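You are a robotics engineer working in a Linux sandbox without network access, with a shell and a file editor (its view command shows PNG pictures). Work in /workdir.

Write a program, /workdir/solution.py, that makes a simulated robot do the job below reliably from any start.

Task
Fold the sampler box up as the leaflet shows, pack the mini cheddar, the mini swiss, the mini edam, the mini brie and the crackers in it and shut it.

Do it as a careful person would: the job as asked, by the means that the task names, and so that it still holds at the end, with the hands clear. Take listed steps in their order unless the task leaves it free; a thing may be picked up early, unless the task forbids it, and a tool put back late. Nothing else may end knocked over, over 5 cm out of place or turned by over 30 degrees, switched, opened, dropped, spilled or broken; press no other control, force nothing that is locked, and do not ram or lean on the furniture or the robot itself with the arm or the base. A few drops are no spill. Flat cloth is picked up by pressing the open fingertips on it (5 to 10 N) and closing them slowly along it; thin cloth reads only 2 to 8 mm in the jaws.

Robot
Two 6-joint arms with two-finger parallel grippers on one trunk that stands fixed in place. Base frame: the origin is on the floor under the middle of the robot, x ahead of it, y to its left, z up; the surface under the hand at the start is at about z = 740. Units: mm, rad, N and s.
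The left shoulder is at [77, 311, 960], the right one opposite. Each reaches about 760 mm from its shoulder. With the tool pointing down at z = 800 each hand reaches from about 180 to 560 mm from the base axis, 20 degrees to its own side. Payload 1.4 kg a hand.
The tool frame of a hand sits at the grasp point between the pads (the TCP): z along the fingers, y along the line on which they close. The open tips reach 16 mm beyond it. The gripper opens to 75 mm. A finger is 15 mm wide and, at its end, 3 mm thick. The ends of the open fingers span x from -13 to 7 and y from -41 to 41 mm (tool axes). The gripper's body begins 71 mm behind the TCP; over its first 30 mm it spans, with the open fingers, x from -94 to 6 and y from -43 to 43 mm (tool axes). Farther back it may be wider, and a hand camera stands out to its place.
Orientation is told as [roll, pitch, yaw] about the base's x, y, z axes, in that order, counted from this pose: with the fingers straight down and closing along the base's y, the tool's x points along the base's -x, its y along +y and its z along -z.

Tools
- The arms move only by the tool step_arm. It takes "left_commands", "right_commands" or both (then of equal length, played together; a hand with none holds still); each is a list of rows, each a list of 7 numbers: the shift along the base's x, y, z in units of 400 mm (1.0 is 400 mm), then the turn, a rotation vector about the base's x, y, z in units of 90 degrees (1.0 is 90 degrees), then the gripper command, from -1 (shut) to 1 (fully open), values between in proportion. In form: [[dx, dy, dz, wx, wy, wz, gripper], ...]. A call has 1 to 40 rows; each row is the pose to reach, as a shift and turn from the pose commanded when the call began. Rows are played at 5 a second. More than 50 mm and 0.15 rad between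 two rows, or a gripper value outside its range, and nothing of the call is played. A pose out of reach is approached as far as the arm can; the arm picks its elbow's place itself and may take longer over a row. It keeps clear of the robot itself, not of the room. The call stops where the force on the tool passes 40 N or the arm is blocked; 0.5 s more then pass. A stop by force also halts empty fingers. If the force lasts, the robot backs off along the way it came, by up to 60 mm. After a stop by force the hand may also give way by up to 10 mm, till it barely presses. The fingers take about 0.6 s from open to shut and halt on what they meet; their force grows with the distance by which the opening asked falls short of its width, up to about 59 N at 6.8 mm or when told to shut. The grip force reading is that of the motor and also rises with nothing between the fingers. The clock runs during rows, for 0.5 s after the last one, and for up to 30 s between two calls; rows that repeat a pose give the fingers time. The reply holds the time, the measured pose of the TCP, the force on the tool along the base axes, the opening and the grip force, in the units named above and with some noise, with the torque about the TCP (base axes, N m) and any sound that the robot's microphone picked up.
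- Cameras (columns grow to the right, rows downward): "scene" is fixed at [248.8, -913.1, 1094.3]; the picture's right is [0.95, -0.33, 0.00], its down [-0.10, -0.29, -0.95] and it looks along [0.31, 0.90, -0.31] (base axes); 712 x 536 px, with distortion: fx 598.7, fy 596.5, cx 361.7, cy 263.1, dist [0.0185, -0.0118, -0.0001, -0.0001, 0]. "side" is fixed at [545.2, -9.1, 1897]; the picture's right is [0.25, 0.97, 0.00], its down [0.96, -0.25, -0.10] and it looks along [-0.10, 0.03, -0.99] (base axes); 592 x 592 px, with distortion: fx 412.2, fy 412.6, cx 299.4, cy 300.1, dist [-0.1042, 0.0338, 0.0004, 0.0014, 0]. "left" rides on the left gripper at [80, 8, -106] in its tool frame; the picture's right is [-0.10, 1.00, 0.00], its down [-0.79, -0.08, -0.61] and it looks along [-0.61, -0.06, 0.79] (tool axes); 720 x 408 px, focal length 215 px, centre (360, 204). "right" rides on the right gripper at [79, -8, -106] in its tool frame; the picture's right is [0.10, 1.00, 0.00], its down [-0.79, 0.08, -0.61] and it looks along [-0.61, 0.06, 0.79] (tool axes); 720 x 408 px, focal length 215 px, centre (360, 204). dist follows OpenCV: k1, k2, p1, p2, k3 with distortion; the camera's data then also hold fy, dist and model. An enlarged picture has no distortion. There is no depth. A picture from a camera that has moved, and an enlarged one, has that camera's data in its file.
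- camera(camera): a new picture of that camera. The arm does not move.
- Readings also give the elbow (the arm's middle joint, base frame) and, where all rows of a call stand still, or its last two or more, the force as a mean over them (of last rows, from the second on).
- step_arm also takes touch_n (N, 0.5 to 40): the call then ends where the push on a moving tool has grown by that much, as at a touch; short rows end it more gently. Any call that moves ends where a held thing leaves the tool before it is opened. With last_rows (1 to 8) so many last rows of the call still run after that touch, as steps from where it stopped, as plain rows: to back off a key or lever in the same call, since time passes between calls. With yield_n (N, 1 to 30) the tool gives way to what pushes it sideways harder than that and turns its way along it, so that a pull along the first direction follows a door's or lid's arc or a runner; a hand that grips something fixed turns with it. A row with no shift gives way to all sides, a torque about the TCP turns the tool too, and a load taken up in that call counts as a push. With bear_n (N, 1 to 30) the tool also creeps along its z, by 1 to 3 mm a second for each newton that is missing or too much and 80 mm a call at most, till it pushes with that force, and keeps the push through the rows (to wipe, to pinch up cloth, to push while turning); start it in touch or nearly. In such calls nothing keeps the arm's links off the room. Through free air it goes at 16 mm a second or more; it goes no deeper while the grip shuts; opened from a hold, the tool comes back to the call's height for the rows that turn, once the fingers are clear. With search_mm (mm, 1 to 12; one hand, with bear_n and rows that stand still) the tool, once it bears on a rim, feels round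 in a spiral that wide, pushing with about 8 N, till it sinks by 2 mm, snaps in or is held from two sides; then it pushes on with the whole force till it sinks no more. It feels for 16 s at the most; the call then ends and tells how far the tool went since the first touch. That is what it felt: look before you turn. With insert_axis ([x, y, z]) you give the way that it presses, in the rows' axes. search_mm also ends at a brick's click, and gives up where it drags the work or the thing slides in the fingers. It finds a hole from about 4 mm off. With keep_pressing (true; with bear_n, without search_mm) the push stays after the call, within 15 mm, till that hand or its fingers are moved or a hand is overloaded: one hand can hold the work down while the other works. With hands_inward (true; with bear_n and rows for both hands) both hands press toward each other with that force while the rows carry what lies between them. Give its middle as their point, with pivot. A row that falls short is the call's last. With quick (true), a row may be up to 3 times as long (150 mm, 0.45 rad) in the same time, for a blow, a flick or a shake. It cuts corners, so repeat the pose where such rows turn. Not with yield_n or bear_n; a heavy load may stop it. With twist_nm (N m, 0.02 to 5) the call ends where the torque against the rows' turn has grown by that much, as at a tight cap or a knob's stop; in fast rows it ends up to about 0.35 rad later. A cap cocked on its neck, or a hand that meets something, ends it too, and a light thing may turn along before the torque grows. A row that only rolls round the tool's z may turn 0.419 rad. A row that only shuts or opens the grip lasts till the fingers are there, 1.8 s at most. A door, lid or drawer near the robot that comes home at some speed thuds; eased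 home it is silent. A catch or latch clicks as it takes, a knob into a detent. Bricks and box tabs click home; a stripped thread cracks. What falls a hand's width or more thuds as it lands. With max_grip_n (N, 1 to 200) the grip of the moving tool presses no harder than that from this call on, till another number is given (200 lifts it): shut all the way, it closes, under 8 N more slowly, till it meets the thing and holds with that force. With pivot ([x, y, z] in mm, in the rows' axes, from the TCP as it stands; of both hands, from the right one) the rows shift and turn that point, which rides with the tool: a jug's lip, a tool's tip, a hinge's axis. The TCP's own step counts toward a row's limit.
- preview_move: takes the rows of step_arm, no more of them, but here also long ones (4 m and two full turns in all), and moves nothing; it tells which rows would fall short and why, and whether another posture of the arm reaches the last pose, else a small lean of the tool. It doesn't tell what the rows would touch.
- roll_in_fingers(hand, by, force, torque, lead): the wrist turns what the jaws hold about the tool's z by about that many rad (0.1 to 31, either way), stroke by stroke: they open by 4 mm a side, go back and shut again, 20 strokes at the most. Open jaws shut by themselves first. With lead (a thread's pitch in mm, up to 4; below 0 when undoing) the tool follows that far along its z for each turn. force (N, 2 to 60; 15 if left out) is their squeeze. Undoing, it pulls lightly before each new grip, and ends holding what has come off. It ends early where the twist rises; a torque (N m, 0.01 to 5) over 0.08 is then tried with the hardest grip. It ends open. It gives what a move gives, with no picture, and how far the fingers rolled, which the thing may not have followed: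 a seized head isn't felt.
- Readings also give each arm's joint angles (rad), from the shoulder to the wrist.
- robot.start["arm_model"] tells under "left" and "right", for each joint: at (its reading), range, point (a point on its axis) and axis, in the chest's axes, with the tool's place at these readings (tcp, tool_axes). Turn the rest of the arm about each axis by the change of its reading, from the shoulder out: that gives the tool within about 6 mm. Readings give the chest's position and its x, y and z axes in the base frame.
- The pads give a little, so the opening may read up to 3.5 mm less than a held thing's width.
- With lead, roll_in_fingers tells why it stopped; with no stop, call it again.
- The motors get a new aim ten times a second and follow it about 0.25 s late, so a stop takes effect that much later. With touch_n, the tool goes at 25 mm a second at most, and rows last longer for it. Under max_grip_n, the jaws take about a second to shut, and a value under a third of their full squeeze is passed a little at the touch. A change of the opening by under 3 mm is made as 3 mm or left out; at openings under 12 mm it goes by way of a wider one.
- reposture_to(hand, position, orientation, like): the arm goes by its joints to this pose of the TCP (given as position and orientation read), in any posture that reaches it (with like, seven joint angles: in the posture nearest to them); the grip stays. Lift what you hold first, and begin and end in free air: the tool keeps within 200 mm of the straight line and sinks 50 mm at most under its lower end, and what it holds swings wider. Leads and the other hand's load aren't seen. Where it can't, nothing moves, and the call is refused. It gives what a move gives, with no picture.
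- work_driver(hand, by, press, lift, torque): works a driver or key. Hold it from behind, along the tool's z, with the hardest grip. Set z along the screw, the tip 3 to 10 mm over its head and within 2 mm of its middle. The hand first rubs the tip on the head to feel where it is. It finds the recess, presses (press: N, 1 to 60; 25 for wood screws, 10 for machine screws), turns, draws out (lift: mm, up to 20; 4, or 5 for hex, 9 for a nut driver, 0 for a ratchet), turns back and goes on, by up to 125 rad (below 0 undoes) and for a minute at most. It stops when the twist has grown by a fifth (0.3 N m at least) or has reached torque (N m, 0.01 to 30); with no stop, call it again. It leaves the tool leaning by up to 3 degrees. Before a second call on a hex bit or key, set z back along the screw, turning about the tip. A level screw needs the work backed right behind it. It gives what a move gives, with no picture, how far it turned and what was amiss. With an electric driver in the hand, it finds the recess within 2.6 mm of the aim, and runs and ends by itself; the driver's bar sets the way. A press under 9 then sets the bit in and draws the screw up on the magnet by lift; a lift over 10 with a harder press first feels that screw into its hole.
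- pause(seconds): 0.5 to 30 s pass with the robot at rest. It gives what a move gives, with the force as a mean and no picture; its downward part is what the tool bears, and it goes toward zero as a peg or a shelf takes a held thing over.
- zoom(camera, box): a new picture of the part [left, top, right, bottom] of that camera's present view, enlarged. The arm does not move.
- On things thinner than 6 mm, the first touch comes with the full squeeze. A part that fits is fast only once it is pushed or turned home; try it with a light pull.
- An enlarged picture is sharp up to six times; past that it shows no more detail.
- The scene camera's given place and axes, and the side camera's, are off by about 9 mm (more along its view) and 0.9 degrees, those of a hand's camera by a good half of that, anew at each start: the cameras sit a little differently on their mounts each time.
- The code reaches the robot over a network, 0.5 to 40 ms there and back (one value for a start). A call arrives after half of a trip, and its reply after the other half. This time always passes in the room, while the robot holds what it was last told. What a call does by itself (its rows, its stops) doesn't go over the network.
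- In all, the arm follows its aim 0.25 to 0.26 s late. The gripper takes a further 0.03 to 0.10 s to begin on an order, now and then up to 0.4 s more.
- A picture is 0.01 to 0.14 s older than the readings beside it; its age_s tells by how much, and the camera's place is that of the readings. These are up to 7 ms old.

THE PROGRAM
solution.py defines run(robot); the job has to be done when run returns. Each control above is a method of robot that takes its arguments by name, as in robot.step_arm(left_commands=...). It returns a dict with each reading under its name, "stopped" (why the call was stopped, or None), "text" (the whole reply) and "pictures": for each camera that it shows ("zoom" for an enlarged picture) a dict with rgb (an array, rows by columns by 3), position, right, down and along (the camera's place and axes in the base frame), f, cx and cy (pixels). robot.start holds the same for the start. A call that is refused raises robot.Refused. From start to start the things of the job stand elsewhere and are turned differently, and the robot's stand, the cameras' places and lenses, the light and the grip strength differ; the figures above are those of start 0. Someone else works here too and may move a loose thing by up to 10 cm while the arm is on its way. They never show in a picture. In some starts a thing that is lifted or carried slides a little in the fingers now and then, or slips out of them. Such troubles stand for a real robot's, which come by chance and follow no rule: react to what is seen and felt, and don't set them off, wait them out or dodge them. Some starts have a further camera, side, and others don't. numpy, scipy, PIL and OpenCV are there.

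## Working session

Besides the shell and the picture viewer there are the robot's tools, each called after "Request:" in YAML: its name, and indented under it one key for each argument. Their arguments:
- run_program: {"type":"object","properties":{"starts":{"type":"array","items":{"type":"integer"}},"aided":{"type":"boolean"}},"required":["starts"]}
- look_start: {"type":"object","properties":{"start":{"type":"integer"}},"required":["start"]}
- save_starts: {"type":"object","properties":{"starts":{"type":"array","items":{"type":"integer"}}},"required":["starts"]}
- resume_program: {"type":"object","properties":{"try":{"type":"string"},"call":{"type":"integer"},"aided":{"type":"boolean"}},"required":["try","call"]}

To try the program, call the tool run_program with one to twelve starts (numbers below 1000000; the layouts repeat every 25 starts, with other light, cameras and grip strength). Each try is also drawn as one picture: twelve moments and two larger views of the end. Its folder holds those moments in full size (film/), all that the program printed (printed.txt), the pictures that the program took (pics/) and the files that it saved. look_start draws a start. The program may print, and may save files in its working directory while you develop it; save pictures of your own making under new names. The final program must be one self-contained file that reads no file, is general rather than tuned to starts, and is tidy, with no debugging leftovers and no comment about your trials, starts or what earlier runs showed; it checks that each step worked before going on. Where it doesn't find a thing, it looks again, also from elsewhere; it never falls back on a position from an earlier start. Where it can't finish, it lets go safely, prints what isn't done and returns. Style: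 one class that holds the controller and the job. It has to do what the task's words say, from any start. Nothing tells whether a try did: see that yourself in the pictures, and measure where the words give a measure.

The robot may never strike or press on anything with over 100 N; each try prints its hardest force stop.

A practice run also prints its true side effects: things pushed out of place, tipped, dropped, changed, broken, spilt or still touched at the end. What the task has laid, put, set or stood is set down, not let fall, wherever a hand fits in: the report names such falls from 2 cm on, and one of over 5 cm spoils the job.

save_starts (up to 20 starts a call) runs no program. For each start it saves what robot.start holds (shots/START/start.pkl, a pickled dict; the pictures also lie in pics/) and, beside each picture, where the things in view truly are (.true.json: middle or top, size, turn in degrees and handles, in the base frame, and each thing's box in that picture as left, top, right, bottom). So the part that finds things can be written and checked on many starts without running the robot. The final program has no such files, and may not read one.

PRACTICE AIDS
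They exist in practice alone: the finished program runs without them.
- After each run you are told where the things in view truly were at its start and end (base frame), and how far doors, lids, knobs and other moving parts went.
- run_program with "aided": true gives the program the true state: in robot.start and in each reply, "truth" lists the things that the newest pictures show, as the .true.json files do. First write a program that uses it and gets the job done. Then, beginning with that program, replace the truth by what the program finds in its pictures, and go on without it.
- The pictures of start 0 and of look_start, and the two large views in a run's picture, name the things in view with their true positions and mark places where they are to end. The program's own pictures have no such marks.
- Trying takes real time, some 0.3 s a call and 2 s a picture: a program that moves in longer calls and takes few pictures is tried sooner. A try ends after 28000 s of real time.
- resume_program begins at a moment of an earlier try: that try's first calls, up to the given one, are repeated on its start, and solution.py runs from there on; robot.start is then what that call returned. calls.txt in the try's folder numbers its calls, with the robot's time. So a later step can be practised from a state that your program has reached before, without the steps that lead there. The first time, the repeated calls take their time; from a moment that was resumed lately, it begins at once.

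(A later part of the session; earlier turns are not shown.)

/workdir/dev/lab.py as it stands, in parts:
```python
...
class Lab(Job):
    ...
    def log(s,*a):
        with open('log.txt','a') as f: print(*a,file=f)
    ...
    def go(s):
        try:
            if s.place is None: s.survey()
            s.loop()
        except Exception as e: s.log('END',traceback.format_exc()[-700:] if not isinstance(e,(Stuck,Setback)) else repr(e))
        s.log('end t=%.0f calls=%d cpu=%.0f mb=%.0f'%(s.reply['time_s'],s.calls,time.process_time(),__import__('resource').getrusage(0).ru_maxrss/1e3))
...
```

```bash
cd /workdir; cat src/job.py | sed -n 1,300p
```

```text
from sight import *

ENOUGH, SCANT = 0.85, 0.6
EARS_SPLAYED = -28.0


class Job(Sight):
    # ---- carrying strokes out

    def arrive(self, stroke, name=None):
        """Bring the hand over the work, and see that the work is still where it was."""
        self.working = stroke.hand
        self.travel(stroke.hand, stroke.q[0], stroke.keys[0].gap, 2)
        self.confirm(stroke.hand, stroke.keys[2].tip, name)

    def approach(self, stroke):
        """From over the work to the stroke's second key, just clear of it."""
        h, near = stroke.hand, stroke.keys[1]
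        self.follow({h: [near]}, 1, 3)
        self.settle(h, near)
        if norm(self.miss(h, near)) > 14:
            raise Setback("the hand is held off its way")

    def begin(self, stroke, pin=None):
        self.arrive(pin or stroke)
        if pin:
            self.approach(pin)
            self.follow({pin.hand: pin.keys[2:3]})
            self.follow({pin.hand: pin.keys[3:]})
            self.arrive(stroke)
        self.approach(stroke)
        return stroke.hand, stroke.keys

    def finish(self, stroke, pin=None, **angles):
        self.angles.update(angles)
        self.stand_by(stroke.hand)
        if pin:
            self.withdraw(pin.hand, 65 * UP)
            self.stand_by(pin.hand)

    def lift(self, name, stroke):
        h, keys = self.begin(stroke)
        self.follow({h: keys[2:3]})
        for attempt in range(4):
            nip = keys[16:29] if attempt else keys[3:16]
            self.follow({h: nip[:1]}, 1)
            self.follow({h: nip[1:2]}, 4, max_grip_n=15)
            self.follow({h: nip[2:-2]})
            held = self.gap(h) > FLAT_FOLDS[name.strip("+-")][0] - 10
            self.follow({h: nip[-2:]}, 1)
            if attempt and held:
                break
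        self.follow({h: keys[-1:]})
        self.finish(stroke, **{name: rest_angle(LIFT_TOP)})

    def fold(self, name, top, stroke, pin):
        h, keys = self.begin(stroke, pin)
        self.follow({h: keys[2:7]})
        self.follow({h: keys[7:-7]}, every=2, patience=2, max_grip_n=15)
        self.follow({h: keys[-7:-4]}, every=2, most=10, patience=2)
        self.settle(h, keys[-5], 2.5, 2, False, 10)
        self.trim[h] = self.trim[h] / 3
        self.follow({h: keys[-4:]}, every=2)
        self.finish(stroke, pin, **{**dict.fromkeys(subtree(name), EARS_SPLAYED), name: rest_angle(top)})

    def fold_ear(self, name, top, stroke, pin):
        h, keys = self.begin(stroke, pin)
        self.follow({h: keys[2:-4]}, every=2, patience=1, most=4)
        self.follow({h: keys[-4:-3]}, 3, max_grip_n=7)
        self.follow({h: keys[-3:]})
        self.finish(stroke, pin, **{name: rest_angle(top)})

    def raise_front(self, stroke, pin):
        h, keys = self.begin(stroke, pin)
        self.follow({h: keys[2:6]})
        self.follow({h: keys[6:]}, every=3)
        self.finish(stroke, pin, front=33, top=3, inner=27)

    def crease_top(self, stroke):
        h, keys = self.begin(stroke)
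        self.follow({h: keys[2:3]}, 1, 3)
        self.settle(h, keys[2])
        self.follow({h: keys[3:4]}, 4, max_grip_n=45)
        self.follow({h: keys[4:-2]}, 0, 3, most=5)
        self.follow({h: keys[-2:-1]}, 2)
        self.follow({h: keys[-1:]})
        self.finish(stroke, front=30, top=rest_angle(CREASED), inner=12)

    def roll(self, stroke, pin):
        """Sides that lean outward lift their ears into the inner wall's way; it presses them upright and goes back for the ears to swing home."""
        h, keys = self.begin(stroke, pin)
        lead = partial(self.follow, every=2, most=5, patience=1, max_grip_n=55)
        lead({h: keys[2:4]})
        for _ in range(4):
            lead({h: keys[4:9]})
            for k in keys[9:12]:
                lead({h: [k]}, wary=False)
                held_up = self.miss(h, k)[2] > 10
                if held_up:
                    break
            if not held_up:
                lead({h: keys[12:-8]}, wary=False)
                self.seat(h, keys[-8:])
                return self.finish(stroke, pin, front=90, top=78, inner=102)
            self.trim[h] = np.zeros(6)
            lead({h: keys[8:4:-1]}, patience=0)
        raise Setback("the inner wall rests on an ear")

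    def seat(self, h, keys):
        self.trim[h] = np.zeros(6)
        self.follow({h: keys[:1]}, 3, max_grip_n=55)
        self.follow({h: keys[:1]}, 3, max_grip_n=11)
        for k in keys[1:-3]:
            if not self.clicked:
                self.follow({h: [k]}, 2)
        self.follow({h: keys[-3:-2]}, 1)
        self.follow({h: keys[-2:-1]}, 2)
        self.follow({h: keys[-1:]})

    def seat_tabs(self, stroke):
        h, keys = self.begin(stroke)
        self.follow({h: keys[2:3]}, 1, 4)
        self.seat(h, keys[3:])
        self.finish(stroke)

    def press_tabs(self, stroke):
        h, keys = self.begin(stroke)
        for k in keys[2:-2]:
            self.follow({h: [k]}, 2)
            if norm(self.miss(h, k)) > 8:
                raise Setback("the fingers are off the wall's top")
            if self.clicked:
                break
        self.follow({h: keys[-2:]})
        self.finish(stroke)

    def prop(self, stroke, pin):
        h, keys = self.begin(stroke, pin)
        self.follow({h: keys[2:3]}, 1, 4)
        self.follow({h: keys[3:4]}, 4, max_grip_n=6)
        self.follow({h: keys[4:-2]}, every=4)
        self.follow({h: keys[-2:-1]}, 2)
        self.follow({h: keys[-1:]})
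        self.finish(stroke, pin, back=15, lid=-3)

    def swing(self, stroke, pin):
        h, keys = self.begin(stroke, pin)
        self.follow({h: keys[2:]}, every=4)
        self.finish(stroke, pin, back=32, lid=0)

    def brace(self, stroke, last=-2):
        self.approach(stroke)
        self.follow({stroke.hand: stroke.keys[2:last]}, 1, 3)

    def shut(self, closer, front_brace, tuck, back_brace):
        rear, h, bent = closer.hand, tuck.hand, "tilt" in closer.pick
        self.arrive(front_brace)
        self.brace(front_brace)
        self.arrive(closer)
        self.approach(closer)
        self.follow({rear: closer.keys[2:-2 if bent else None]}, 0, 4, patience=1)
        self.angles.update(back=90, lid=closer.keys[-1].angles["lid"])
        self.follow({h: front_brace.keys[-2:]})
        self.travel(h, tuck.q[0], tuck.keys[0].gap, 2)
        self.brace(tuck, 3)
        if not bent:
            self.withdraw(rear, -45 * closer.keys[-1].R[:, 2])
            self.travel(rear, back_brace.q[0], 0.0, 2)
            self.brace(back_brace)
        *_, braced, away, over = (closer if bent else back_brace).keys
        for attempt in range(3):
            keys = [raised(k, -1.5 * attempt, 3 * attempt * self.outward("back"), k.step) for k in tuck.keys]
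            for k in keys[3:9]:
                self.follow({h: [k], rear: [changed(braced, push=braced.push - k.push * [1, 1, 0, 0, 0, 0])]}, 1, 3, most=4, max_grip_n=200)
            self.trim[h] = self.trim[h] / 3
            for k in keys[9:-2]:
                self.follow({h: [k], rear: [braced]}, 1)
            if self.miss(h, tuck.keys[-3])[2] < 4:
                break
        self.follow({h: tuck.keys[-2:]})
        self.follow({rear: [away, over]})
        self.angles.update(lid=90, flap=90)
        self.stand_by()

    def shift(self, goal, stroke):
        h, keys = self.begin(stroke)
        self.follow({h: keys[2:3]}, 1, 4)
        self.follow({h: keys[3:4]}, 4, max_grip_n=25)
        self.follow({h: keys[4:-2]}, 0, 3)
        self.settle(h, keys[-3], 1.5, 2)
        self.place = goal
        self.follow({h: keys[-2:-1]}, 2)
        self.follow({h: keys[-1:]})
        self.finish(stroke)

    def fetch(self, name, stroke):
        self.arrive(stroke, name)
        self.approach(stroke)
        self.follow({stroke.hand: stroke.keys[2:]})
        self.items[name] = changed(self.items[name], place=stroke.pick["goal"])
        self.finish(stroke)

    def clamp(self, h, item, down):
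        """The opening that holds an item; it is little less than the width, since a limit on the force alone is passed at the touch."""
        for attempt in range(5):
            opening = item.width - 4 - 0.3 * attempt
            for _ in range(2):
                self.follow({h: [changed(down, opening=opening)]}, 2, max_grip_n=2)
            if self.gap(h) > item.width + 4:
                # Fingertips that drag on the table stall under the limit.
                down = raised(down, 1.5)
            elif self.squeeze(h) > 2:
                return opening
            self.follow({h: [down]}, 4)
        raise Setback(f"the {item.name} was missed")

    def cradle(self, h, item, down):
        """The opening that holds a brittle item, which bears only the jaws' least step, of 3 mm, ending just past the touch.

        The jaws move by whole millimetres. Each step ends a millimetre deeper than the last, but not while the item stands askew."""
        least = item.width + 2.4
        for attempt in range(8):
            self.follow({h: [down]}, 2, max_grip_n=200)
            start = self.gap(h) - np.floor(self.gap(h) - least)
            for opening in (start, start - 2.1):
                self.follow({h: [changed(down, opening=opening)]}, 2)
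            held = self.squeeze(h) > 2
            if held and (self.gap(h) < item.width or attempt > 4):
                return opening
            least = start - (0.5 if held else 1.15)
        self.follow({h: [down]}, 2)
        raise Setback(f"the {item.name} were missed")

    def grasp(self, h, item, down):
        opening = (self.cradle if item.brittle else self.clamp)(h, item, down)
        p, R = self.pose(h)
        return SimpleNamespace(name=item.name, corners=(item_corners(item, item.place) - p) @ R, opening=opening)

    def carry(self, name, pick, put):
        h, (over, near, down) = pick.hand, pick.keys
        self.arrive(pick, name)
        self.approach(pick)
        self.follow({h: [down]}, 1, 4)
        self.carrying = self.grasp(h, self.items[name], down)
        try:
            self.follow({h: [changed(over if self.is_inside(self.items[name].place) else near, opening=self.carrying.opening)]})
            self.set_down(name, put)
        except Setback:
            if self.has_lost_load():
                self.carrying = None
                self.withdraw(h, 20 * UP, gap=down.gap)
            elif self.carrying:
                self.berth = min(self.berth + 10, 45)
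                self.set_down(name, pick, check=False)
            raise
        finally:
            self.carrying = None
        self.finish(put)

    def set_down(self, name, stroke, check=True):
        h, (over, near, down) = stroke.hand, (changed(k, opening=self.carrying.opening) for k in stroke.keys)
        inside = self.is_inside(stroke.pick["place"])
        self.travel(h, stroke.q[0 if inside else 1], near.opening, 2)
        if self.has_lost_load():
            raise Setback(f"the {name} has slipped")
        if inside and check:
            self.confirm(h, down.tip)
        self.follow({h: [near]}, 1, 3)
        self.settle(h, near)
        self.follow({h: [down]}, 1, 4)
        self.carrying, opening = None, self.gap(h) + 9
        self.note(name, stroke.pick["place"])
        self.follow({h: [changed(down, opening=opening)]}, 3)
        self.follow({h: [changed(k, opening=opening) for k in (near, over)]})

    def retreat(self):
        """Let go, back out along the fingers and stand by."""
        for h in (self.working, OTHER[self.working]) * 2:
            p, R = self.pose(h)
            with suppress(Setback):
                if p[2] < TABLE + 150:
                    gripping = self.squeeze(h) > 1 and self.gap(h) > 1
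                    self.withdraw(h, -35 * R[:, 2], 35 * UP, gap=min(self.gap(h) + 20 * gripping, 75))
            with suppress(Setback):
                self.stand_by(h)
        for h in HANDS:
            if not self.is_parked(h, 0.3):
                with suppress(Setback):
                    self.escape(h)

    # ---- deciding what to do

    def attempt(self, label, plan, action, *arguments, most=10):
        """Carry a plan out, unless it has none or has failed too often."""
        if self.tries(label) >= most:
            raise Stuck(label)
        self.tried.setdefault(label, []).append(plan.strokes)
        if not plan.strokes:
            raise Setback(f"no way to {label}")
        action(*arguments, *plan.strokes)
```

```bash
cd /workdir; cat src/job.py | sed -n 300,540p
```

```text
        action(*arguments, *plan.strokes)

    def tries(self, label):
        return len(self.tried.get(label, ()))

    def afresh(self, label):
        """The present knowledge, to plan other strokes with than those that were tried for a step."""
        return self.supposing(shunned=[stroke for strokes in self.tried.get(label, ()) for stroke in strokes])

    def panel_step(self, name, top, home):
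        if self.angles[name] > 14:
            return step("fold the " + name, home, lambda job: job.plan_fold(name, top), partial(self.fold, name, top))

        def plan(job):
            lift, then = job.plan_lift(name), job.supposing(angles={**job.angles, name: 22}).plan_fold(name, top)
            return changed(min(lift, then, key=lambda p: p.score), strokes=lift.strokes)

        return step("lift the " + name, home, plan, partial(self.lift, name))

    def folding_steps(self):
        """The steps that the leaflet allows next; none once the box is folded up."""
        a = self.angles

        def x_for(side):
            return 432 if self.outward(side)[0] < 0 else 400

        sides = [side for side in SIDES if a[side] < 77 and all(a[ear] < 30 for ear in subtree(side)[1:])]
        if sides:
            return [self.panel_step(side, 152, (x_for(side), 30)) for side in sides]
        ears = [ear for ear in EARS if a[ear] < (72 if "front" in ear else 80) and a["back"] < 8]
        if ears:
            return [step("fold the " + ear, (x_for(PANELS[ear].parent), 20), lambda job, ear=ear: job.plan_ear(ear, 175),
                         partial(self.fold_ear, ear, 175)) for ear in ears]
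        if not self.latched:
            if sum(a[name] for name in ROLLED) < 14:
                return [step("lift the inner wall", (432, 110), lambda job: job.plan_lift("inner"), partial(self.lift, "inner"))]
            if a["front"] < 18 and a["top"] < 25:
                return [step("raise the front wall", (425, 110), lambda job: job.plan_front(job.raise_options), self.raise_front)]
            if a["top"] < 35:
                return [step("crease the wall's top", (425, 110), lambda job: job.plan_alone(job.crease_options), self.crease_top)]
            return [step("roll the front wall", (425, 110), lambda job: job.plan_front(job.roll_options), self.roll)]
        if not self.clicked and self.tries("press the tabs home") > self.tries("seat the tabs") < 3:
            return [step("seat the tabs", (425, 110), lambda job: job.plan_alone(job.seat_options), self.seat_tabs)]
        if not self.clicked and self.tries("press the tabs home") < 4:
            return [step("press the tabs home", (425, 110), lambda job: job.plan_alone(job.press_options), self.press_tabs)]
        if a["back"] < 8:
            wings = [wing for wing in WINGS if a[wing] < 84]
            if wings:
                return [self.panel_step(wing, 172, (425, 110)) for wing in wings]
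            if a["flap"] < 48:
                return [self.panel_step("flap", 106, (425, 110))]
            return [step("raise the lid", (425, 110), lambda job: job.plan_prop(60 + 12 * (job.tries("raise the lid") % 3)), self.prop)]
        if a["back"] < 24:
            return [step("fold the back wall", (425, 110), lambda job: job.plan_swing(), self.swing)]
        return []

    def home_place(self, home, dx=0.0, dy=0.0, dyaw=0.0):
        """The box square to the robot, with its lid to the side where it is now."""
        side = np.sign(self.outward("front")[1])
        return np.array([home[0] + dx, side * (home[1] + dy), self.place[2] + wrapped(np.pi * (side > 0) + rad(dyaw) - self.place[2])])

    def room_at(self, place, points):
        """Free room between points and the box at a place."""
        return np.min([block_room(panel_block(name, frame), points) for name, frame in panel_frames(place, self.angles).items()], 0)

    def fit_places(self, home):
        """Places near home where the box lies on the table and clear of the leaflet, the nearest first."""
        offsets = sorted(product((0, 14, -14, 28, -28, -42), (0, 40, -40), (0, 10, -10)), key=lambda d: norm(np.divide(d, (14, 35, 5))))
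        for place in (self.home_place(home, *offset) for offset in offsets):
            corners = self.supposing(place=place).box_corners(12)
            if place[0] > self.table[0][0] + 85 and all(block_room(block, corners).min() > 0 for block in self.furniture):
                yield place

    def is_near(self, place):
        return (np.abs(place - self.place) < (16, 40, rad(7))).all()

    def advance(self, steps):
        """Do one of the steps, or first make room for it or bring the box to where it can be done."""
        steps = [changed(s, plan=lambda job, s=s: s.plan(job.afresh(s.label))) for s in steps]
        plan, chosen = max(((s.plan(self), s) for s in steps), key=lambda pair: pair[0].score)
        if plan.margin < ENOUGH or not self.is_near(self.home_place(chosen.home)):
            bare = self.supposing(items={})
            free, chosen = max(((s.plan(bare), s) for s in steps), key=lambda pair: pair[0].score)
            if self.standing_walls() and self.tries("make way to " + chosen.label) < 3:
                best, goal = plan_of(), None
                for place in islice(self.fit_places(chosen.home), 20):
                    there = min(chosen.plan(bare.supposing(place=place)), bare.plan_shift(np.linspace(self.place, place, 4)),
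                                key=lambda p: p.score)
                    if there.score > best.score:
                        best, goal = there, place
                    if there.margin >= ENOUGH and there.score > 1.5:
                        break
                if best.score > free.score + 0.8 or goal is not None and not self.is_near(goal):
                    return self.bring_box(goal, "make way to " + chosen.label)
            plan = chosen.plan(self)
            if self.unpacked() and plan.margin < min(ENOUGH, free.margin - 0.15):
                tips = np.array([k.tip for stroke in free.strokes for k in stroke.keys])
                return self.set_aside(min(self.unpacked(), key=lambda name: norm(tips - frame_at(self.items[name].place)[1]).min()))
        self.attempt(chosen.label, plan, chosen.action)

    def bring_box(self, goal, label):
        places = np.linspace(self.place, goal, 4)
        for name in self.unpacked():
            centre = frame_at(self.items[name].place)[1][None] + UP * ITEM_HEIGHT / 2
            if not self.is_inside(self.items[name].place) and min(self.room_at(place, centre)[0] for place in places[1:]) < 42:
                return self.set_aside(name)
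        self.attempt(label, self.afresh(label).plan_shift(places), self.shift, goal)

    def unpacked(self):
        return [name for name in ITEMS if name in self.items and name not in self.packed]

    def room_for(self, name, points):
        """Free room round points of the table for an item; none near the table's edges."""
        points = points + UP * ITEM_HEIGHT / 2
        inside = (points[..., :2] > self.table[0] + 50).all(-1) & (points[..., :2] < self.table[1] - 50).all(-1)
        return inside * np.min([self.room_at(self.place, points), *(block_room(block, points) for block in self.obstacles(name))], 0)

    def spare_places(self, name):
        """Clear places within reach; crosswise to the arm is best, as an item can then be taken either way round."""
        places = {}
        for h in HANDS:
            foot = self.arms[h].points[0]
            rings = [(radius, rad(bearing) * np.sign(foot[1])) for radius in (300, 370, 440, 500, 560) for bearing in range(-38, 75, 7)]
            points = np.array([foot * LEVEL + TABLE * UP + radius * turn(UP * heading)[:, 0] for radius, heading in rings])
            for point, (_, heading), room in zip(points, rings, self.room_for(name, points)):
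                cost = 0.002 * norm(point[:2] - self.items[name].place[:2]) + 0.08 * max(65 - room, 0)
                for yaw in (0, 60, 90, 120, 180, -60, -90, -120) if room > 45 else ():
                    places[point[0], point[1], heading + rad(yaw)] = cost + 0.008 * abs(abs(yaw) - 90)
        return places

    def set_aside(self, name):
        """Put an item beyond the ends of the blank, or as nearly so as there is room."""
        side = np.sign(self.outward("front")[1])

        def short(place):
            return max(min(side * place[1] + 430, 400 - side * place[1]), 0)

        least = np.clip(short(self.items[name].place) - 20, 0, 60)
        self.relocate(name, {place: cost + 0.05 * short(place) for place, cost in self.spare_places(name).items() if short(place) <= least})

    def relocate(self, name, places):
        plan = self.afresh("move the " + name).plan_move(name, places)
        if plan.margin > SCANT:
            return self.attempt("move the " + name, plan, self.carry, name)
        self.attempt("fetch the " + name, self.afresh("fetch the " + name).plan_fetch(name), self.fetch, name)

    def plan_fetch(self, name):
        """The best slide toward an arm, along a clear way, to where the item can be grasped."""
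        start, strokes = frame_at(self.items[name].place)[1], []
        for h in HANDS:
            foot, goals = self.arms[h].points[0], {}
            for way, bearing in product((50, 90, 130, 180, 230), range(-75, 76, 15)):
                path = start + np.linspace(0.3, 1, 6)[:, None] * way * (turn(UP * rad(bearing)) @ unit((foot - start) * LEVEL))
                if self.room_for(name, path).min() > 40:
                    reach = norm((foot - path[-1]) * LEVEL)
                    goals[(*path[-1, :2], self.items[name].place[2])] = 0.012 * max(reach - 500, 0) + 0.003 * way + 0.008 * abs(bearing)
            good = self.graspable(h, name, goals)
            strokes += self.fetch_options(h, name, {goal: cost + 2 * (goal not in good) for goal, cost in goals.items()})
        return best_alone(strokes)

    def fits_in(self, name, place):
        """Whether an item at a place in the box is clear of the others, and of the walls where the lid's wings and flap come down."""
        item = changed(self.items[name], place=place)
        spots = seen_from(self.place, item_corners(item, place))[:, :2]
        return (np.abs(spots - [0, 1.5]) < (84, 81)).all() and all(overlap(item, other) < 30 for other in self.items.values() if other.name != name)

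    def slots(self, name):
        """Free places for an item in the box: best the cheddar's in the middle, with the wedges pointing to it, else any."""
        near = -np.sign(cos(np.degrees(self.place[2])))
        best = {"cheddar": [(-11 * near, 0, 0)], "crackers": [(41 * near, y, 0) for y in (48, -48)]}.get(
            name, [(41 * sx, y, 90 - 90 * sx) for sx in (1, -1) for y in (48, -48)])
        for spots in (best, product(*[(-55, -41, -20, 0, 20, 41, 55)] * 2, (0, 90, 180, 270))):
            places = {tuple(placed_on(self.place, vec(x, y + 1.5, rad(yaw + extra)))) for x, y, yaw in spots for extra in self.items[name].turns}
            free = {place: 0.0 for place in places if self.fits_in(name, place)}
            if any(self.grips_for(h, name, free) for h in HANDS):
                break
        return free

    def grips_for(self, h, name, places):
        return {tuple(o.pick["grip"]): 0 for o in self.grasp_options(h, name, places) if o.margin > SCANT}

    def straighten(self, name):
        """An item that has fallen into the box where no hand can take it is slid clear of the walls and of the others."""
        place, label = self.items[name].place, "slide the " + name
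        goals = {tuple(place + way * turn(UP * rad(bearing))[:, 0]): 0.02 * way for way in (10, 20, 32) for bearing in range(0, 360, 30)}
        goals = {goal: cost for goal, cost in goals.items() if self.fits_in(name, goal)}
        good = set().union(*(self.graspable(h, name, goals) for h in HANDS))
        goals, job = {goal: cost + 2 * (goal not in good) for goal, cost in goals.items()}, self.afresh(label)
        plan = job.plan_alone(lambda h: job.fetch_options(h, name, goals))
        if self.tries(label) >= 3 or not plan.strokes:
            return self.note(name, place)
        self.attempt(label, plan, self.fetch, name)

    def pack(self, name):
        """Lay an item in the box, or first to where a hand can take it the way that a free slot needs."""
        goal, label = next(self.fit_places((400, 20)), self.place), "pack the " + name
        if not self.is_near(goal) and self.tries("make way to pack") < 3:
            return self.bring_box(goal, "make way to pack")
        slots, inside = self.slots(name), self.is_inside(self.items[name].place)
        plan = self.afresh(label).plan_move(name, slots)
        if inside and (plan.margin < ENOUGH or self.tries(label) >= 6):
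            return self.straighten(name)
        if plan.margin > SCANT:
            return self.attempt(label, plan, self.carry, name, most=12)
        places = self.spare_places(name)
        self.relocate(name, {place: places[place] for h in HANDS for place in self.graspable(h, name, places, self.grips_for(h, name, slots))})

    def work(self):
        """Do the next thing that the job needs; False once there is none."""
        self.observe()
        if self.is_shut():
            return False
        steps = self.folding_steps()
        if steps:
            self.advance(steps)
        elif self.unpacked():
            self.pack(max(self.unpacked(), key=lambda name: self.is_inside(self.items[name].place)))
        elif len(self.items) < len(ITEMS) and self.tries("find the goods") < 2:
            self.attempt("find the goods", plan_of(), None)
        else:
            self.advance([step("shut the lid", (405, 20), lambda job: job.plan_shut(), self.shut)])
        return True

    def run(self):
        try:
            self.survey()
            self.loop()
        except (Setback, Stuck) as reason:
            print("Not done:", reason)
        missing = [name for name in ITEMS if name not in self.packed]
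        if missing:
            print("Not seen in the box:", ", ".join(missing))

    def loop(self):
        for _ in range(150):
            try:
                if not self.work():
                    return
            except Setback:
                self.retreat()
        raise Stuck("too many setbacks")
```

```bash
cd /workdir; cat dev/lab.py; cat dev/mklab.py; cat dev/sm.py
```

```text
import os,sys
os.environ.setdefault('OMP_NUM_THREADS','1'); os.environ.setdefault('OPENBLAS_NUM_THREADS','1')
sys.path.insert(0,os.environ.get('SRC','/workdir/src'))
from job import *
import pickle,time,glob,traceback
cv2.setNumThreads(1)
np.set_printoptions(precision=1,suppress=True,linewidth=220)
TRUE={'front wall':'front','wall top':'top','inner wall':'inner','back wall':'back','lid':'lid','lid flap':'flap',
 'right side':'side+','left side':'side-','right front ear':'front ear+','left front ear':'front ear-','right back ear':'back ear+','left back ear':'back ear-','right lid wing':'wing+','left lid wing':'wing-'}
SH={n:n.replace('front ear','fe').replace('back ear','be').replace('side','s').replace('wing','w') for n in CREASES}
def fa(a): return ' '.join(f'{SH[n]}={v:.0f}' for n,v in a.items() if abs(v)>2.5)
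def fp(p): return f'({p[0]:.0f},{p[1]:.0f},{np.degrees(p[2])%360:.0f})'
def fs(o): return f"{o.hand[0]}{o.margin:.1f} "+','.join(f"{k[:3]}={np.round(v).astype(int)}".replace(' ','_') for k,v in o.pick.items())
def brief(t): return re.sub(r'stopped in |the |hand is |force on the tool passed its limit at | hand|arm was |[;(] ?(the readings|the comm|hand on).*','',t)[:60]
def slim(items): return {n:(i.place,int(i.height>23),i.score) for n,i in items.items()}
def fat(items): return {n:changed(SHAPES[n][v[1]],place=v[0],score=v[2]) if isinstance(v,tuple) else changed(SHAPES[n][0],place=v,score=1.) for n,v in items.items()}
class Lab(Job):
    aided=True; stop_after=None; rich=True
    def __init__(s,robot,state=None):
        s.clicked=s.latched=False; s.packed={}; s.seen=None; s.told={}; s.truth={}; s.calls=0; s.shots=[]; s.notes=[]; s.cpu=0
        if state:
            s.__dict__.update(pickle.load(open(state,'rb'))); s.robot=robot
            s.items={n:p if hasattr(p,'place') else changed(SHAPES[n][0],place=p,score=1.) for n,p in s.items.items()}
            if not hasattr(s,'close_views'): s.close_views=[]
            if not hasattr(s,'berth'): s.berth=15.
            if 'left_position' in robot.start: s.reply=robot.start
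        else: super().__init__(robot)
    def log(s,*a):
        with open('log.txt','a') as f: print(*a,file=f)
    def call(s,name,**a):
        try: r=super().call(name,**a)
        finally: s.calls+=1
        for t in r.get('truth') or []: s.truth[t['name'].replace('sampler box ','')]=t
        for l in r['text'].split('\n'):
            if 'heard' in l: s.notes.append(f'[{s.calls} {l[:40]}]')
        if r.get('stopped'): s.notes.append(f"[{s.calls} STOP {brief(r['stopped'])}]")
        if name=='preview_move' and 'short' in r['text']: s.notes.append(f"[{s.calls} {r['text'][:170]}]")
        if name=='step_arm':
            with open('moves.pkl','ab') as f: pickle.dump(dict(n=s.calls,t=r['time_s'],place=s.place,**{h:dict(cmd=s.command[h].copy(),q=s.read_joints(h),F=np.array(r[h+'_contact_force']),T=np.array(r[h+'_torque']),pose=s.pose(h),grip=r[h+'_finger_force'],gap=s.gap(h),push=s.pushes[h].copy(),trim=s.trim[h].copy()) for h in HANDS}),f)
        return r
    def look(s,name,points=None,margin=12):
        pic,pose=super().look(name,points,margin)
        s.shots.append(dict(n=s.calls,cam=name,zoom=points is not None,pose=pose,gains=s.gains.get(name,1.),meta={k:v for k,v in pic.items() if k!='rgb'})); return pic,pose
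    def save(s):
        pickle.dump({k:v for k,v in s.__dict__.items() if k not in('robot','close_views','stop_after','rich','aided','around','watch','names','cams','chunk','span')},open(f'state{s.calls}.pkl','wb'))
    def mine(s,t):
        R,d,a=s.bias; return np.r_[R@np.array(t['centre'][:2])+d,rad(t['yaw'])+a]
    def true_state(s):
        T=s.truth; box=s.mine(T['sampler box']) if 'sampler box' in T else None
        return box,{TRUE[n]:t['now'] for n,t in T.items() if n in TRUE and 'now' in t},{n.split()[-1]:s.mine(t) for n,t in T.items() if n.split()[-1] in ITEMS and 'goal' not in n}
    def record(s,kind,**more):
        with open('obs.pkl','ab') as f: pickle.dump(dict(kind=kind,shots=s.shots,place=s.place,angles=dict(s.angles),items=slim(s.items),packed=dict(s.packed),truth=s.true_state() if s.truth else None,raw=s.truth,
            balls=[arm_balls(s.arms[h],s.joints(h)) for h in HANDS],hands=[hand_balls(*s.pose(h),s.gap(h)) for h in HANDS],table=s.table,furniture=s.furniture,**more),f)
    def survey(s):
        super().survey(); s.log('survey t=%.0f'%s.reply['time_s'],fp(s.place),'table',s.table[0,0],'gains',*[np.round(g,2).tolist() for g in s.gains.values() if np.ptp(np.log(g*np.ones(3)))>.25])
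        if s.truth:
            T=s.truth['sampler box']; a=wrapped(s.place[2]-rad(T['yaw'])); R=turn(UP*a)[:2,:2]; s.bias=(R,s.place[:2]-R@np.array(T['centre'][:2]),a)
    def find_box(s):
        s.shots=[]; s.truth={}; guess=(s.place,dict(s.angles)); super().find_box()
        s.record('observe',guess=guess); moved=s.place-guess[0]; moved[2]=np.degrees(wrapped(moved[2]))
        news={n:v for n,v in s.angles.items() if abs(v-s.told.get(n,0))>4}; s.told.update(news); wrong=[]
        if s.truth:
            box,a,_=s.true_state(); mine={**s.angles,'inner':s.angles['inner']+s.angles['top']}
            if 'inner' in a: a['inner']=a['inner']+a['top'] if 'top' in a else mine['inner']
            wrong=[f'TRUE {SH[n]}={v:.0f}' for n,v in a.items() if n!='top' and abs(v-mine[n])>6]
            if box is not None and norm(box[:2]-s.place[:2])>3: wrong.append('TRUE '+fp(box))
        s.log('   ->',*([fp(s.place),'off',moved] if np.abs(moved).max()>2.5 else []),*[f'{SH[n]}={v:.0f}' for n,v in news.items()],*wrong,*s.notes); s.notes=[]
    def find_goods(s):
        s.shots=[]; s.truth={}; old=dict(s.items); super().find_goods(); out=[]
        s.record('goods',old=slim(old))
        if len(s.shots)>4: out.append(f'{len(s.shots)} views')
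        out+=[f'{n} lost' for n in ITEMS if n not in s.items]+[f'{n} off {norm((p.place-old[n].place)[:2]):.0f}' for n,p in s.items.items() if n in old and norm((p.place-old[n].place)[:2])>7]+[f'{n} on edge' for n,p in s.items.items() if p.height>23]
        if s.truth:
            for n,p in s.true_state()[2].items():
                k=len(ITEMS[n].turns); e=(s.items[n].place if n in s.items else p)-p; e[2]=np.degrees(wrapped(k*e[2])/k)
                if norm(e[:2])>6 or abs(e[2])>9: out.append(f'WRONG {n} {e}')
            out+=[f"{n} tilt {t['tilt']}" for n,t in s.truth.items() if t.get('tilt',0)>2.5 and n not in TRUE]
        if out: s.log('     goods:',*out)
    def confirm(s,h,tip,item=None):
        s.shots=[]; s.truth={}; p0,R0=s.pose(h); q=s.joints(h)
        try: super().confirm(h,tip,item)
        finally:
            p,R=s.pose(h); d=p+R@R0.T@(tip-p0)-tip; s.record('confirm',item=item,h=h,tip=tip,q=q,stand=s.stands[h],d=d,spin=turn_of(R@R0.T))
            if norm(d)>3.5: s.notes.append(f'[fix {h[0]} {d.round()}]'.replace('.',''))
    def follow(s,strokes,*a,**k):
        super().follow(strokes,*a,**k); h=next(iter(strokes))
        if sys._getframe(1).f_code.co_name in('clamp','cradle') and s.opening[h]<ITEMS['brie'].width: s.notes.append(f"{s.opening[h]:.1f}/{s.gap(h):.1f}/{s.reply[h+'_finger_force']:.1f}")
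        if sys._getframe(1).f_code.co_name=='roll' and len(strokes[h])==4 and k.get('patience')==0: s.notes.append('REPASS')
        if sys._getframe(1).f_code.co_name=='lift' and len(strokes[h])>5: s.notes.append(f'nip:{s.gap(h):.0f}')
    def approach(s,stroke):
        try: super().approach(stroke)
        finally:
            m=norm(s.miss(stroke.hand,stroke.keys[1]))
            if m>3: s.notes.append(f'[settle {m:.0f}]')
    def attempt(s,label,plan,action,*a,**k):
        s.log(f'@{s.mark} t={s.reply["time_s"]:.0f} {label} {plan.score:.1f}',' | '.join(fs(o) for o in plan.strokes))
        super().attempt(label,plan,action,*a,**k)
    def retreat(s):
        s.log('   SETBACK',s.calls,brief(str(sys.exc_info()[1])),'/'.join(f.name for f in traceback.extract_tb(sys.exc_info()[2]) if f.name not in('loop','work','advance','attempt')),*s.notes); s.notes=[]
        p,R=s.pose(s.working); pts=p+110*np.vstack([np.eye(3),-np.eye(3)])*[1,1,.6]
        if not isinstance(sys.exc_info()[1],Moved) and p[2]<TABLE+200: cv2.imwrite(f'sb{s.calls}.jpg',np.vstack([np.hstack([cv2.resize(s.look(n,None if n in HANDS else pts)[0]['rgb'],(600,400)) for n in row]) for row in (s.fixed,HANDS)]).clip(0,255).astype(np.uint8)[...,::-1])
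        super().retreat()
    def work(s):
        s.mark=s.calls; s.save()
        if s.stop_after and s.stop_after(s): return False
        return super().work()
    def go(s):
        try:
            if s.place is None: s.survey()
            s.loop()
        except Exception as e: s.log('END',traceback.format_exc()[-700:] if not isinstance(e,(Stuck,Setback)) else repr(e))
        s.log('end t=%.0f calls=%d cpu=%.0f mb=%.0f'%(s.reply['time_s'],s.calls,time.process_time(),__import__('resource').getrusage(0).ru_maxrss/1e3))
def resume(robot,cls=Lab):
    st=robot.start; S=os.getcwd().split('_')[-1]
    if 'arm_model' in st and st.get('time_s',1)<.01: return cls(robot)
    for f in sorted(glob.glob(f'/workdir/runs/*_{S}/state*.pkl'),key=os.path.getmtime)[::-1]:
        d=pickle.load(open(f,'rb')); r=d['reply']
        if 'mounts' in d and 'fixed' in d and isinstance(d['fixed'],list) and -.1<st['time_s']-r['time_s']<1.5 and ('left_position' not in st or np.abs(np.r_[r['left_position'],r['right_position']]-np.r_[st['left_position'],st['right_position']]).max()<1.5):
            return cls(robot,f)
    raise SystemExit('no state')
def offline(path,cls=Lab):
    class R: pass
    r=R(); r.start={}; return cls(r,path)
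def records(path):
    out=[]
    with open(path,'rb') as f:
        while True:
            try: out.append(pickle.load(f))
            except EOFError: return out
class Watch(Lab):
    """Pictures and truth after each follow() of the named methods."""
    watch=(); chunk=2; cams=('scene',); around=None; names=None
    def peek(s,tag,k=None,h=None):
        s.truth={}
        c=s.around(s) if s.around else s.spot('base',0,0); pts=c+s.span*np.vstack([np.eye(3),-np.eye(3)])*[1,1,.5]
        for name in s.cams: pic,_=s.look(name,pts); cv2.imwrite(f'w{s.calls:04d}_{name}.png',pic['rgb'][...,::-1])
        s.look('side',pts)
        box,a,_=s.true_state(); A=frame_at(s.place)[0]; m=s.miss(h,k)@A if k else ''
        d='' if box is None else np.r_[((box-s.place)*LEVEL)@A[:,:2],np.degrees(wrapped(box[2]-s.place[2]))]
        s.log('    ',s.calls,tag,fa({n:v for n,v in a.items() if s.names is None or n in s.names}),'box',d,'miss',m,'F',np.array(s.reply[h+'_contact_force'])@A,'gap %.1f/%.0f'%(s.gap(h),s.reply[h+'_finger_force']),*s.notes); s.notes=[]
    span=130
    def follow(s,strokes,hold=0,*a,**o):
        names=[f.name for f in traceback.extract_stack()]
        if names[-2] not in s.watch: return super().follow(strokes,hold,*a,**o)
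        n=max(map(len,strokes.values()))
        for i in range(0,n,s.chunk):
            part={h:k[i:i+s.chunk] or k[-1:] for h,k in strokes.items()}; h=next(iter(part))
            try: super().follow(part,hold*(i+s.chunk>=n),*a,**o)
            finally: s.peek('want '+fa({n:float(np.squeeze(v)) for n,v in part[h][-1].angles.items()})+' |',part[h][-1],h)
"""solution.py = built program + Lab logging, in one file"""
import subprocess,re
subprocess.run(['python','/workdir/dev/build.py','/workdir/solution.py'],check=True)
src=open('/workdir/solution.py').read(); lab=open('/workdir/dev/lab.py').read()
lab=lab[lab.index('import pickle'):lab.index('def resume(')].replace('class Lab(Job)','class Lab(SamplerBoxJob)')
open('/workdir/solution.py','w').write(src[:src.rindex('def run(robot)')]+'import os,sys\n'+lab+'def run(robot):\n    Lab(robot).go()\n')
"""Compact log: steps that went without trouble are left out. python sm.py RUN [start...] [-from N]"""
import sys,glob,re
a=sys.argv[1:]; since=0
if '-from' in a: i=a.index('-from'); since=int(a[i+1]); a=a[:i]
for d in sorted(glob.glob(f'/workdir/runs/{a[0]}_*'),key=lambda d:int(d.split('start')[-1])):
    if a[1:] and d.split('start')[-1] not in a[1:]: continue
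    print('==',d.split('/')[-1]); B=re.split(r'\n(?=@|END|end )',open(d+'/log.txt').read().strip()); lab=lambda b:(re.match(r'@\d+ t=\d+ (.*?) -?(\d+\.\d|inf)',b) or [0,b])[1]
    L=[lab(b) for b in B]; last=None
    for i,b in enumerate(B):
        n=re.match(r'@(\d+)',b)
        if n and int(n[1])<since: continue
        b=re.sub(r' ?\[(settle [0-6]|fix [^]]*\]|\d+ heard[^]]*|\d+ STOP row \d+ \(\w+\): held thing left tool)\]|\n +goods: \d views(?=\n|$)','',b)
        again=L[i] in L[i+1:] and not L[i].startswith(('make way','move'))
        if again or re.search('SETBACK|WRONG|lost|TRUE|tilt|STOP|tight|^END|^end|settle|inf',b):
            k=re.sub(r'@\d+ t=\d+','',b)
            if k!=last: print(' '.join(l.strip()[:230] for l in b.split('\n')[:5]).replace('  ',' '))
            last=k
```

```bash
cd /workdir; cat src/sight.py
```

```text
from strokes import *


class Sight(Strokes):
    # ---- calibration

    def survey(self):
        """Find the blank, and from it the joints' offsets and the cameras' true places."""
        for _ in range(4):
            self.find_blank()
            before = self.sight_blank(self.fixed[-1])
            sightings = []
            for h in HANDS:
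                for q in self.survey_postures(h):
                    with suppress(Setback):
                        self.travel(h, q, 75.0, 2)
                        sightings.append((h, self.joints(h) - self.arms[h].offset, self.sight_blank(h, close=False)))
                self.stand_by(h)
            after = self.sight_blank(self.fixed[-1])
            origin = frame_at(self.place)[1]
            if before and after and norm((origin - before.t) @ before.R - (origin - after.t) @ after.R) < 2.5:
                if self.calibrate_arms([sighting for sighting in sightings if sighting[2]]):
                    break
        else:
            raise Setback("the cameras could not be calibrated")
        for name in self.fixed:
            fit = self.sight_blank(name)
            if fit:
                self.mounts[name] = (fit.R, fit.t)
        self.find_furniture()

    def find_blank(self):
        for h in HANDS:
            self.play({h: (self.commands_for(h, self.joint_line(h, self.joints(h), self.parked(h))), 75.0)}, 1)
        for name in self.cameras:
            self.gains[name] = self.gains[name] * gains_by_table(*self.look(name))
        looks = {name: self.look(name) for name in self.cameras}
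        self.place, match = locate_blank([looks[name] for name in self.fixed[1:]])
        if match < 0.7:
            self.place, match = locate_blank(looks.values())
        for name in self.cameras:
            self.gains[name] = self.gains[name] * gains_by_blank(*looks[name], self.place)
        self.find_furniture()

    def find_furniture(self):
        names = self.fixed if len(self.fixed) > 1 else self.cameras
        self.table, leaflet = locate_furniture([self.view(name) for name in names], self.place)
        self.furniture = [] if leaflet is None else leaflet_blocks(leaflet)

    def survey_postures(self, h, count=7, n=3000):
        """Varied postures from which the hand's camera sees much of the blank."""
        axes, origin = frame_at(self.place)
        side, draw = np.sign(self.arms[h].points[0][1]), partial(self.chance.uniform, size=(n, 1))
        p = vec(draw(260, 500), side * draw(-40, 260), TABLE + draw(80, 170))
        R = turn(vec(draw(-0.5, 0.5), draw(-0.5, 0.5), 0)) @ turn(draw(-3, 3) * UP) @ DOWN
        q, room = inverse(self.arms[h], p, R)
        eye = p + R @ self.mounts[h][1]
        x, y, z = np.moveaxis((origin + FLAT_POINTS[::6] @ axes.T - eye[:, None]) @ (R @ self.mounts[h][0]), -1, 0)
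        seen = ((abs(x) < 1.55 * z) & (y > -0.85 * z) & (y < np.where(abs(x) < 0.8 * z, -0.05, 0.85) * z)).mean(1)
        options = q[(room > 0.15) & (eye[:, 2] > TABLE + 130) & (seen > 0.45)]
        options = options[self.transit_room(h, options, 75.0) > 40]
        chosen = [options.mean(0)]
        for _ in range(count):
            chosen.append(options[norm((options[:, None] - np.array(chosen)) * [1.5, 1, 1, 1.3, 1.5, 0.6]).min(1).argmax()])
        return sorted(chosen[1:], key=lambda q: q[5])

    def sight_blank(self, name, close=True):
        """Where a camera must be for the flat blank to lie at its supposed place."""
        axes, origin = frame_at(self.place)
        picture, pose = self.look(name, origin + FLAT_POINTS @ axes.T if close else None, 30)
        seen, _ = locate_blank([(picture, pose)], near=self.place)
        fit = fit_camera_to_blank(picture, pose, seen)
        if fit:
            spin = axes @ frame_at(seen)[0].T
            both = np.kron(np.eye(2), spin)
            return changed(fit, R=spin @ fit.R, t=spin @ (fit.t - frame_at(seen)[1]) + origin, information=both @ fit.information @ both.T)

    def calibrate_arms(self, sightings):
        """Fit the blank's place, the joints' offsets, the stands and the cameras' mounts; odd sightings are left out."""
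        origin = frame_at(self.place)[1]
        scatter = np.diag([0.4 ** 2] * 3 + [rad(0.15) ** 2] * 3)
        scales = np.r_[40, 40, rad(4), np.tile(np.r_[rad([0.7, 1.3, 1.0, 2, 1.5, 2.5]), 3, 3, 3, rad([0.35] * 3), 7, 3, 3, rad([0.2, 0.4])], 2)]

        def unpack(x, h):
            own, foot = x[3 + 17 * HANDS.index(h):][:17], self.arms[h].points[0]
            lean = turn(vec(own[15], own[16] + STAND_LEAN, 0))
            return (changed(self.arms[h], offset=own[:6], stand=(lean, foot + own[12:15] - lean @ foot)),
                    (turn(own[9:12]) @ self.mounts[h][0], self.mounts[h][1] + own[6:9]))

        def misfit(scaled):
            x, out = scaled * scales, [scaled]
            spin, models = turn(UP * x[2]), {h: unpack(x, h) for h in HANDS}
            for (h, q, fit), root in zip(sightings, roots):
                arm, (R, t) = models[h]
                p, tool = forward(arm, q + arm.offset)[:2]
                seen = spin @ (fit.t - origin) + origin + x[:3] * LEVEL
                out.append(root @ np.r_[p + tool @ t - seen, turn_of(tool @ R @ (spin @ fit.R).T)])
            return np.concatenate(out)

        while all(sum(sighting[0] == h for sighting in sightings) >= 4 for h in HANDS):
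            roots = [np.linalg.cholesky(np.linalg.inv(scatter + 4 * np.linalg.inv(fit.information))).T for _, _, fit in sightings]
            result = least_squares(misfit, np.zeros(len(scales)), loss="soft_l1", f_scale=2.0)
            errors = norm(result.fun[len(scales):].reshape(-1, 6))
            if errors.max() < 7:
                x = result.x * scales
                self.place = self.place + x[:3]
                for h in HANDS:
                    self.arms[h], self.mounts[h] = unpack(x, h)
                    self.stands[h] = self.arms[h].stand
                return True
            del sightings[errors.argmax()]
        return False

    # ---- watching

    def view(self, name, points=None):
        picture, pose = self.look(name, points)
        return changed(study(picture, pose, norm(pose[1] - frame_at(self.place)[1])), loose=name in HANDS)

    def view_of_goods(self, name, weight=1.0, points=None):
        view = self.view(name, points)
        balls = [hand_balls(*self.pose(h), self.gap(h)) if h == name else arm_balls(self.arms[h], self.joints(h)) for h in HANDS]
        hidden = hidden_by(view, [np.concatenate(part) for part in zip(*balls)], self.furniture)
        return SimpleNamespace(picture=view.picture, pose=view.pose, goods=item_evidence(view, self.frames(), hidden),
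                               box=silhouette(view, self.frames()), weight=weight)

    def box_corners(self, margin=25.0):
        points = np.vstack([t + np.c_[PANELS[name].outline, np.zeros(len(PANELS[name].outline))] @ R.T for name, (R, t) in self.frames().items()])
        return np.vstack([points + margin * shift for shift in (AHEAD, -AHEAD, ACROSS, -ACROSS, UP)])

    def is_shut(self):
        return min(self.angles["back"], self.angles["lid"]) > 84

    def observe(self):
        """Stand by and see where the box and the goods are, and how far each crease is folded."""
        self.stand_by()
        self.find_box()
        for name, spot in self.packed.items():
            self.items[name] = changed(self.items[name], place=placed_on(self.place, spot))
        if self.angles["lid"] < 20 or not self.packed:
            self.find_goods()

    def find_box(self):
        for _ in range(3):
            guess, views = self.place, [self.view(name, self.box_corners()) for name in self.cameras]
            self.place, self.angles = meaning(track_box(views, state_of(guess, self.angles)))
            if norm(self.place - guess) < 20:
                break
        rolled = self.angles["top"] + self.angles["inner"] > 165
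        self.latched = self.angles["front"] > 80 and (self.latched or self.clicked or rolled)
        if self.latched:
            self.angles.update(dict.fromkeys(("front", *EARS[:2]), 90.0), top=80.0, inner=100.0)
            self.angles.update({side: np.clip(self.angles[side], 86, 90) for side in SIDES})

    def outlooks(self):
        """More and more views of the table: first from where the cameras are, then from a hand that goes looking."""
        tray = self.spot("base", *np.array(list(product((-120, 120), (-120, 120), (0, 50)))).T[..., None])
        yield [self.view_of_goods(name, 1.0, points) for name in self.fixed for points in (None, tray)[:1 + bool(self.packed)]]
        yield [self.view_of_goods(h, 0.4) for h in HANDS]
        for h, bearing in product(HANDS, (-25, 50)):
            foot = self.arms[h].points[0]
            heading = bearing * np.sign(foot[1])
            point = foot * LEVEL + 370 * turn(UP * rad(heading))[:, 0] + (TABLE + 215) * UP
            self.travel(h, inverse(self.arms[h], point, hand_axes(ACROSS, pitch=20, skew=heading))[0], 75.0, 1)
            yield [self.view_of_goods(name, 0.7) for name in (h, *self.fixed)]

    def find_goods(self):
        """Look till each item is clearly seen, or nothing speaks against its being where it was."""
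        def is_sure(item):
            return item.score > (0 if item.name in self.items and norm(item.place - self.items[item.name].place) < 6 else 0.8)

        views, self.close_views = self.close_views, []
        for more in self.outlooks():
            views += more
            found = locate_items(views, self.items, self.packed, self.table)
            if len(found) == len(ITEMS) and all(name in self.packed or is_sure(item) for name, item in found.items()):
                break
        self.items = found
        self.packed = {name: seen_from(self.place, item.place) for name, item in found.items() if name in self.packed and self.is_inside(item.place)}
        self.stand_by()

    def note(self, name, place):
        """An item has been put to a place."""
        self.items[name] = changed(self.items[name], place=place)
        if self.is_inside(place):
            self.packed[name] = seen_from(self.place, place)

    def confirm(self, h, tip, name=None):
        """See with a hand's own camera that its work is in place, and correct the arm's model by the little that it seems off."""
        if name:
            old, views = self.items[name], [self.view_of_goods(h)]
            near = fit_item(views, old, 0)
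            pivot, shift, spin = frame_at(old.place)[1], (near.place - old.place) * LEVEL, (near.place - old.place) * UP
            if near.score < max(0.25, fit_shapes(views, name, old.place).score - 0.15) or norm(shift) > 14:
                self.close_views = views
                raise Moved(f"the {name} has moved")
        else:
            pivot, (shift, spin, match) = tip, fit_to_box(self.view(h), state_of(self.place, self.angles), tip, self.chance)
            if match < 0.15 or norm(shift) > 10:
                raise Moved("the box has moved")
            shift, spin = shift / 2, spin / 2
        back, (R, t) = turn(-spin), self.arms[h].stand
        self.arms[h].stand = (back @ R, back @ (t - shift - pivot) + pivot)
```

```bash
cd /workdir; cat dev/dry.py; sed -n 1,60p src/rig.py
```

```text
"""Dry run of the decision logic with ideal outcomes."""
from f3 import *
from lab import *
class Dry(Job):
    def observe(s): pass
    def attempt(s,label,plan,action,*a,most=5):
        s.out.append(f'{label.replace("the ","").replace("make way to","→")[:22]} {plan.margin:.1f}' if plan.margin<ENOUGH or 'aside' in label or label[:4] in('move','fetc') else ('→' if label[:4]=='make' else label[0]))
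        s.tried.setdefault(label,[]).append(plan.strokes)
        if s.tries(label)>5: raise Stuck(label)
        if not plan.strokes: raise Setback(label)
        f=getattr(action,'func',action).__name__; a=(*getattr(action,'args',()),*a); A=s.angles
        if f=='lift': A[a[0]]=22
        if f=='raise_front': A.update(front=37,top=0,inner=17)
        if f=='crease_top': A.update(front=28,top=52,inner=11)
        if f=='press_tabs': s.clicked=True
        if f in('fold','fold_ear'): A[a[0]]=rest_angle(a[1]) if f=='fold' else 88
        if f=='fold' and a[0]=='flap': A['flap']=57
        if f=='fold' and a[0] in SIDES: A.update({e:-35 for e in subtree(a[0])[1:]})
        if f=='roll': A.update({'front':90,'top':80,'inner':100,'side+':89,'side-':89}); s.latched=True
        if f=='prop': A.update(back=14)
        if f=='swing': A.update(back=31)
        if f=='shut': A.update(back=90,lid=90,flap=90)
        if f=='shift': s.place=a[0]; s.items.update({n:changed(s.items[n],place=placed_on(s.place,p)) for n,p in s.packed.items()})
        if f=='fetch': s.items[a[0]]=changed(s.items[a[0]],place=plan.strokes[0].pick['goal'])
        if f=='carry':
            s.note(a[0],plan.strokes[1].pick['place'])
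            assert all(overlap(p,q)<30 for p,q in combinations(s.items.values(),2)),'stacked' 
    def retreat(s): pass
if __name__=='__main__':
  for k in map(int,sys.argv[1:]):
    c=world(k,Dry); c.out=[]; t=time.time()
    try: c.loop()
    except Stuck as e: c.out.append('STUCK '+str(e))
    print(k,'%.0fs'%(time.time()-t),len(c.out),' '.join(o if len(o)==1 else f'[{o}]' for o in c.out),flush=True)
from vision import *


class Rig:
    def __init__(self, robot):
        self.robot, self.reply = robot, robot.start
        chest, models = np.array(robot.start["chest position"]), robot.start["arm_model"]
        self.nominal, self.arms = ({h: arm_from(models[h], chest) for h in HANDS} for _ in range(2))
        self.command = {h: self.read_joints(h) for h in HANDS}
        self.opening = {h: self.gap(h) for h in HANDS}
        self.pushes, self.trim, self.leads = ({h: np.zeros(6) for h in HANDS} for _ in range(3))
        self.bands, self.adrift = dict.fromkeys(HANDS, BAND), set()
        self.stands = {h: self.arms[h].stand for h in HANDS}
        self.cameras, self.mounts = robot.start["pictures"], {}
        self.gains = dict.fromkeys(self.cameras, 1.0)
        for name, picture in self.cameras.items():
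            R, t = camera_of(picture)
            p, tool = self.read_pose(name) if name in HANDS else (np.zeros(3), np.eye(3))
            self.mounts[name] = (tool.T @ R, tool.T @ (t - p))
        self.fixed = [name for name in self.cameras if name not in HANDS]
        self.place, self.angles = None, dict.fromkeys(CREASES, 0.0)
        self.table, self.furniture, self.items, self.packed, self.close_views = None, [], {}, {}, []
        self.carrying, self.working, self.latched, self.clicked = None, HANDS[0], False, False
        self.tried, self.shunned, self.chance, self.berth = {}, [], np.random.default_rng(0), 15.0

    # ---- readings

    def read_pose(self, h):
        return np.array(self.reply[h + "_position"]), Rotation.from_euler("xyz", self.reply[h + "_orientation"]).as_matrix() @ DOWN

    def read_joints(self, h):
        """The read joint angles, refined by the read tool pose."""
        (p, R), q = self.read_pose(h), np.array(self.reply[h + "_joint angles"])[JOINTS]
        here, axes_here, points, axes = forward(self.nominal[h], q)
        J = np.vstack([np.cross(axes, here - points).T, 130 * axes.T])
        return q + np.linalg.solve(J.T @ J + 150 ** 2 * np.eye(6), J.T @ np.r_[p - here, 130 * turn_of(R @ axes_here.T)])

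    def joints(self, h):
        """The true joint angles: the read ones with their offsets, flex and play."""
        q = self.read_joints(h)
        lag = self.command[h] - q
        load = GAIN * (lag - np.clip(lag, -1.5 * BAND, 1.5 * BAND))
        return q + self.arms[h].offset + FLEX_PER_NM * (gravity_torque(self.arms[h], q) - load) - PLAY * np.tanh(2 * lag / BAND)

    def pose(self, h):
        return forward(self.arms[h], self.joints(h))[:2]

    def gap(self, h):
        return self.reply[h + "_finger_gap"]

    def squeeze(self, h):
        return self.reply[h + "_finger_force"]

    def miss(self, h, k):
        p, R = self.pose(h)
        return p + R @ k.offset - k.tip

    def camera_pose(self, name):
        (p, tool), (R, t) = self.pose(name) if name in HANDS else (np.zeros(3), np.eye(3)), self.mounts[name]
        return tool @ R, p + tool @ t
```

```bash
cd /workdir; cat > solution.py <<'EOF'
import sys; sys.path.insert(0,'/workdir/dev')
from lab import *
def run(robot):
    robot.start['pictures'].pop('side',None)
    lab=Lab(robot); lab.log('cameras',list(lab.cameras)); lab.go()
EOF
```

```text
(no output)
```

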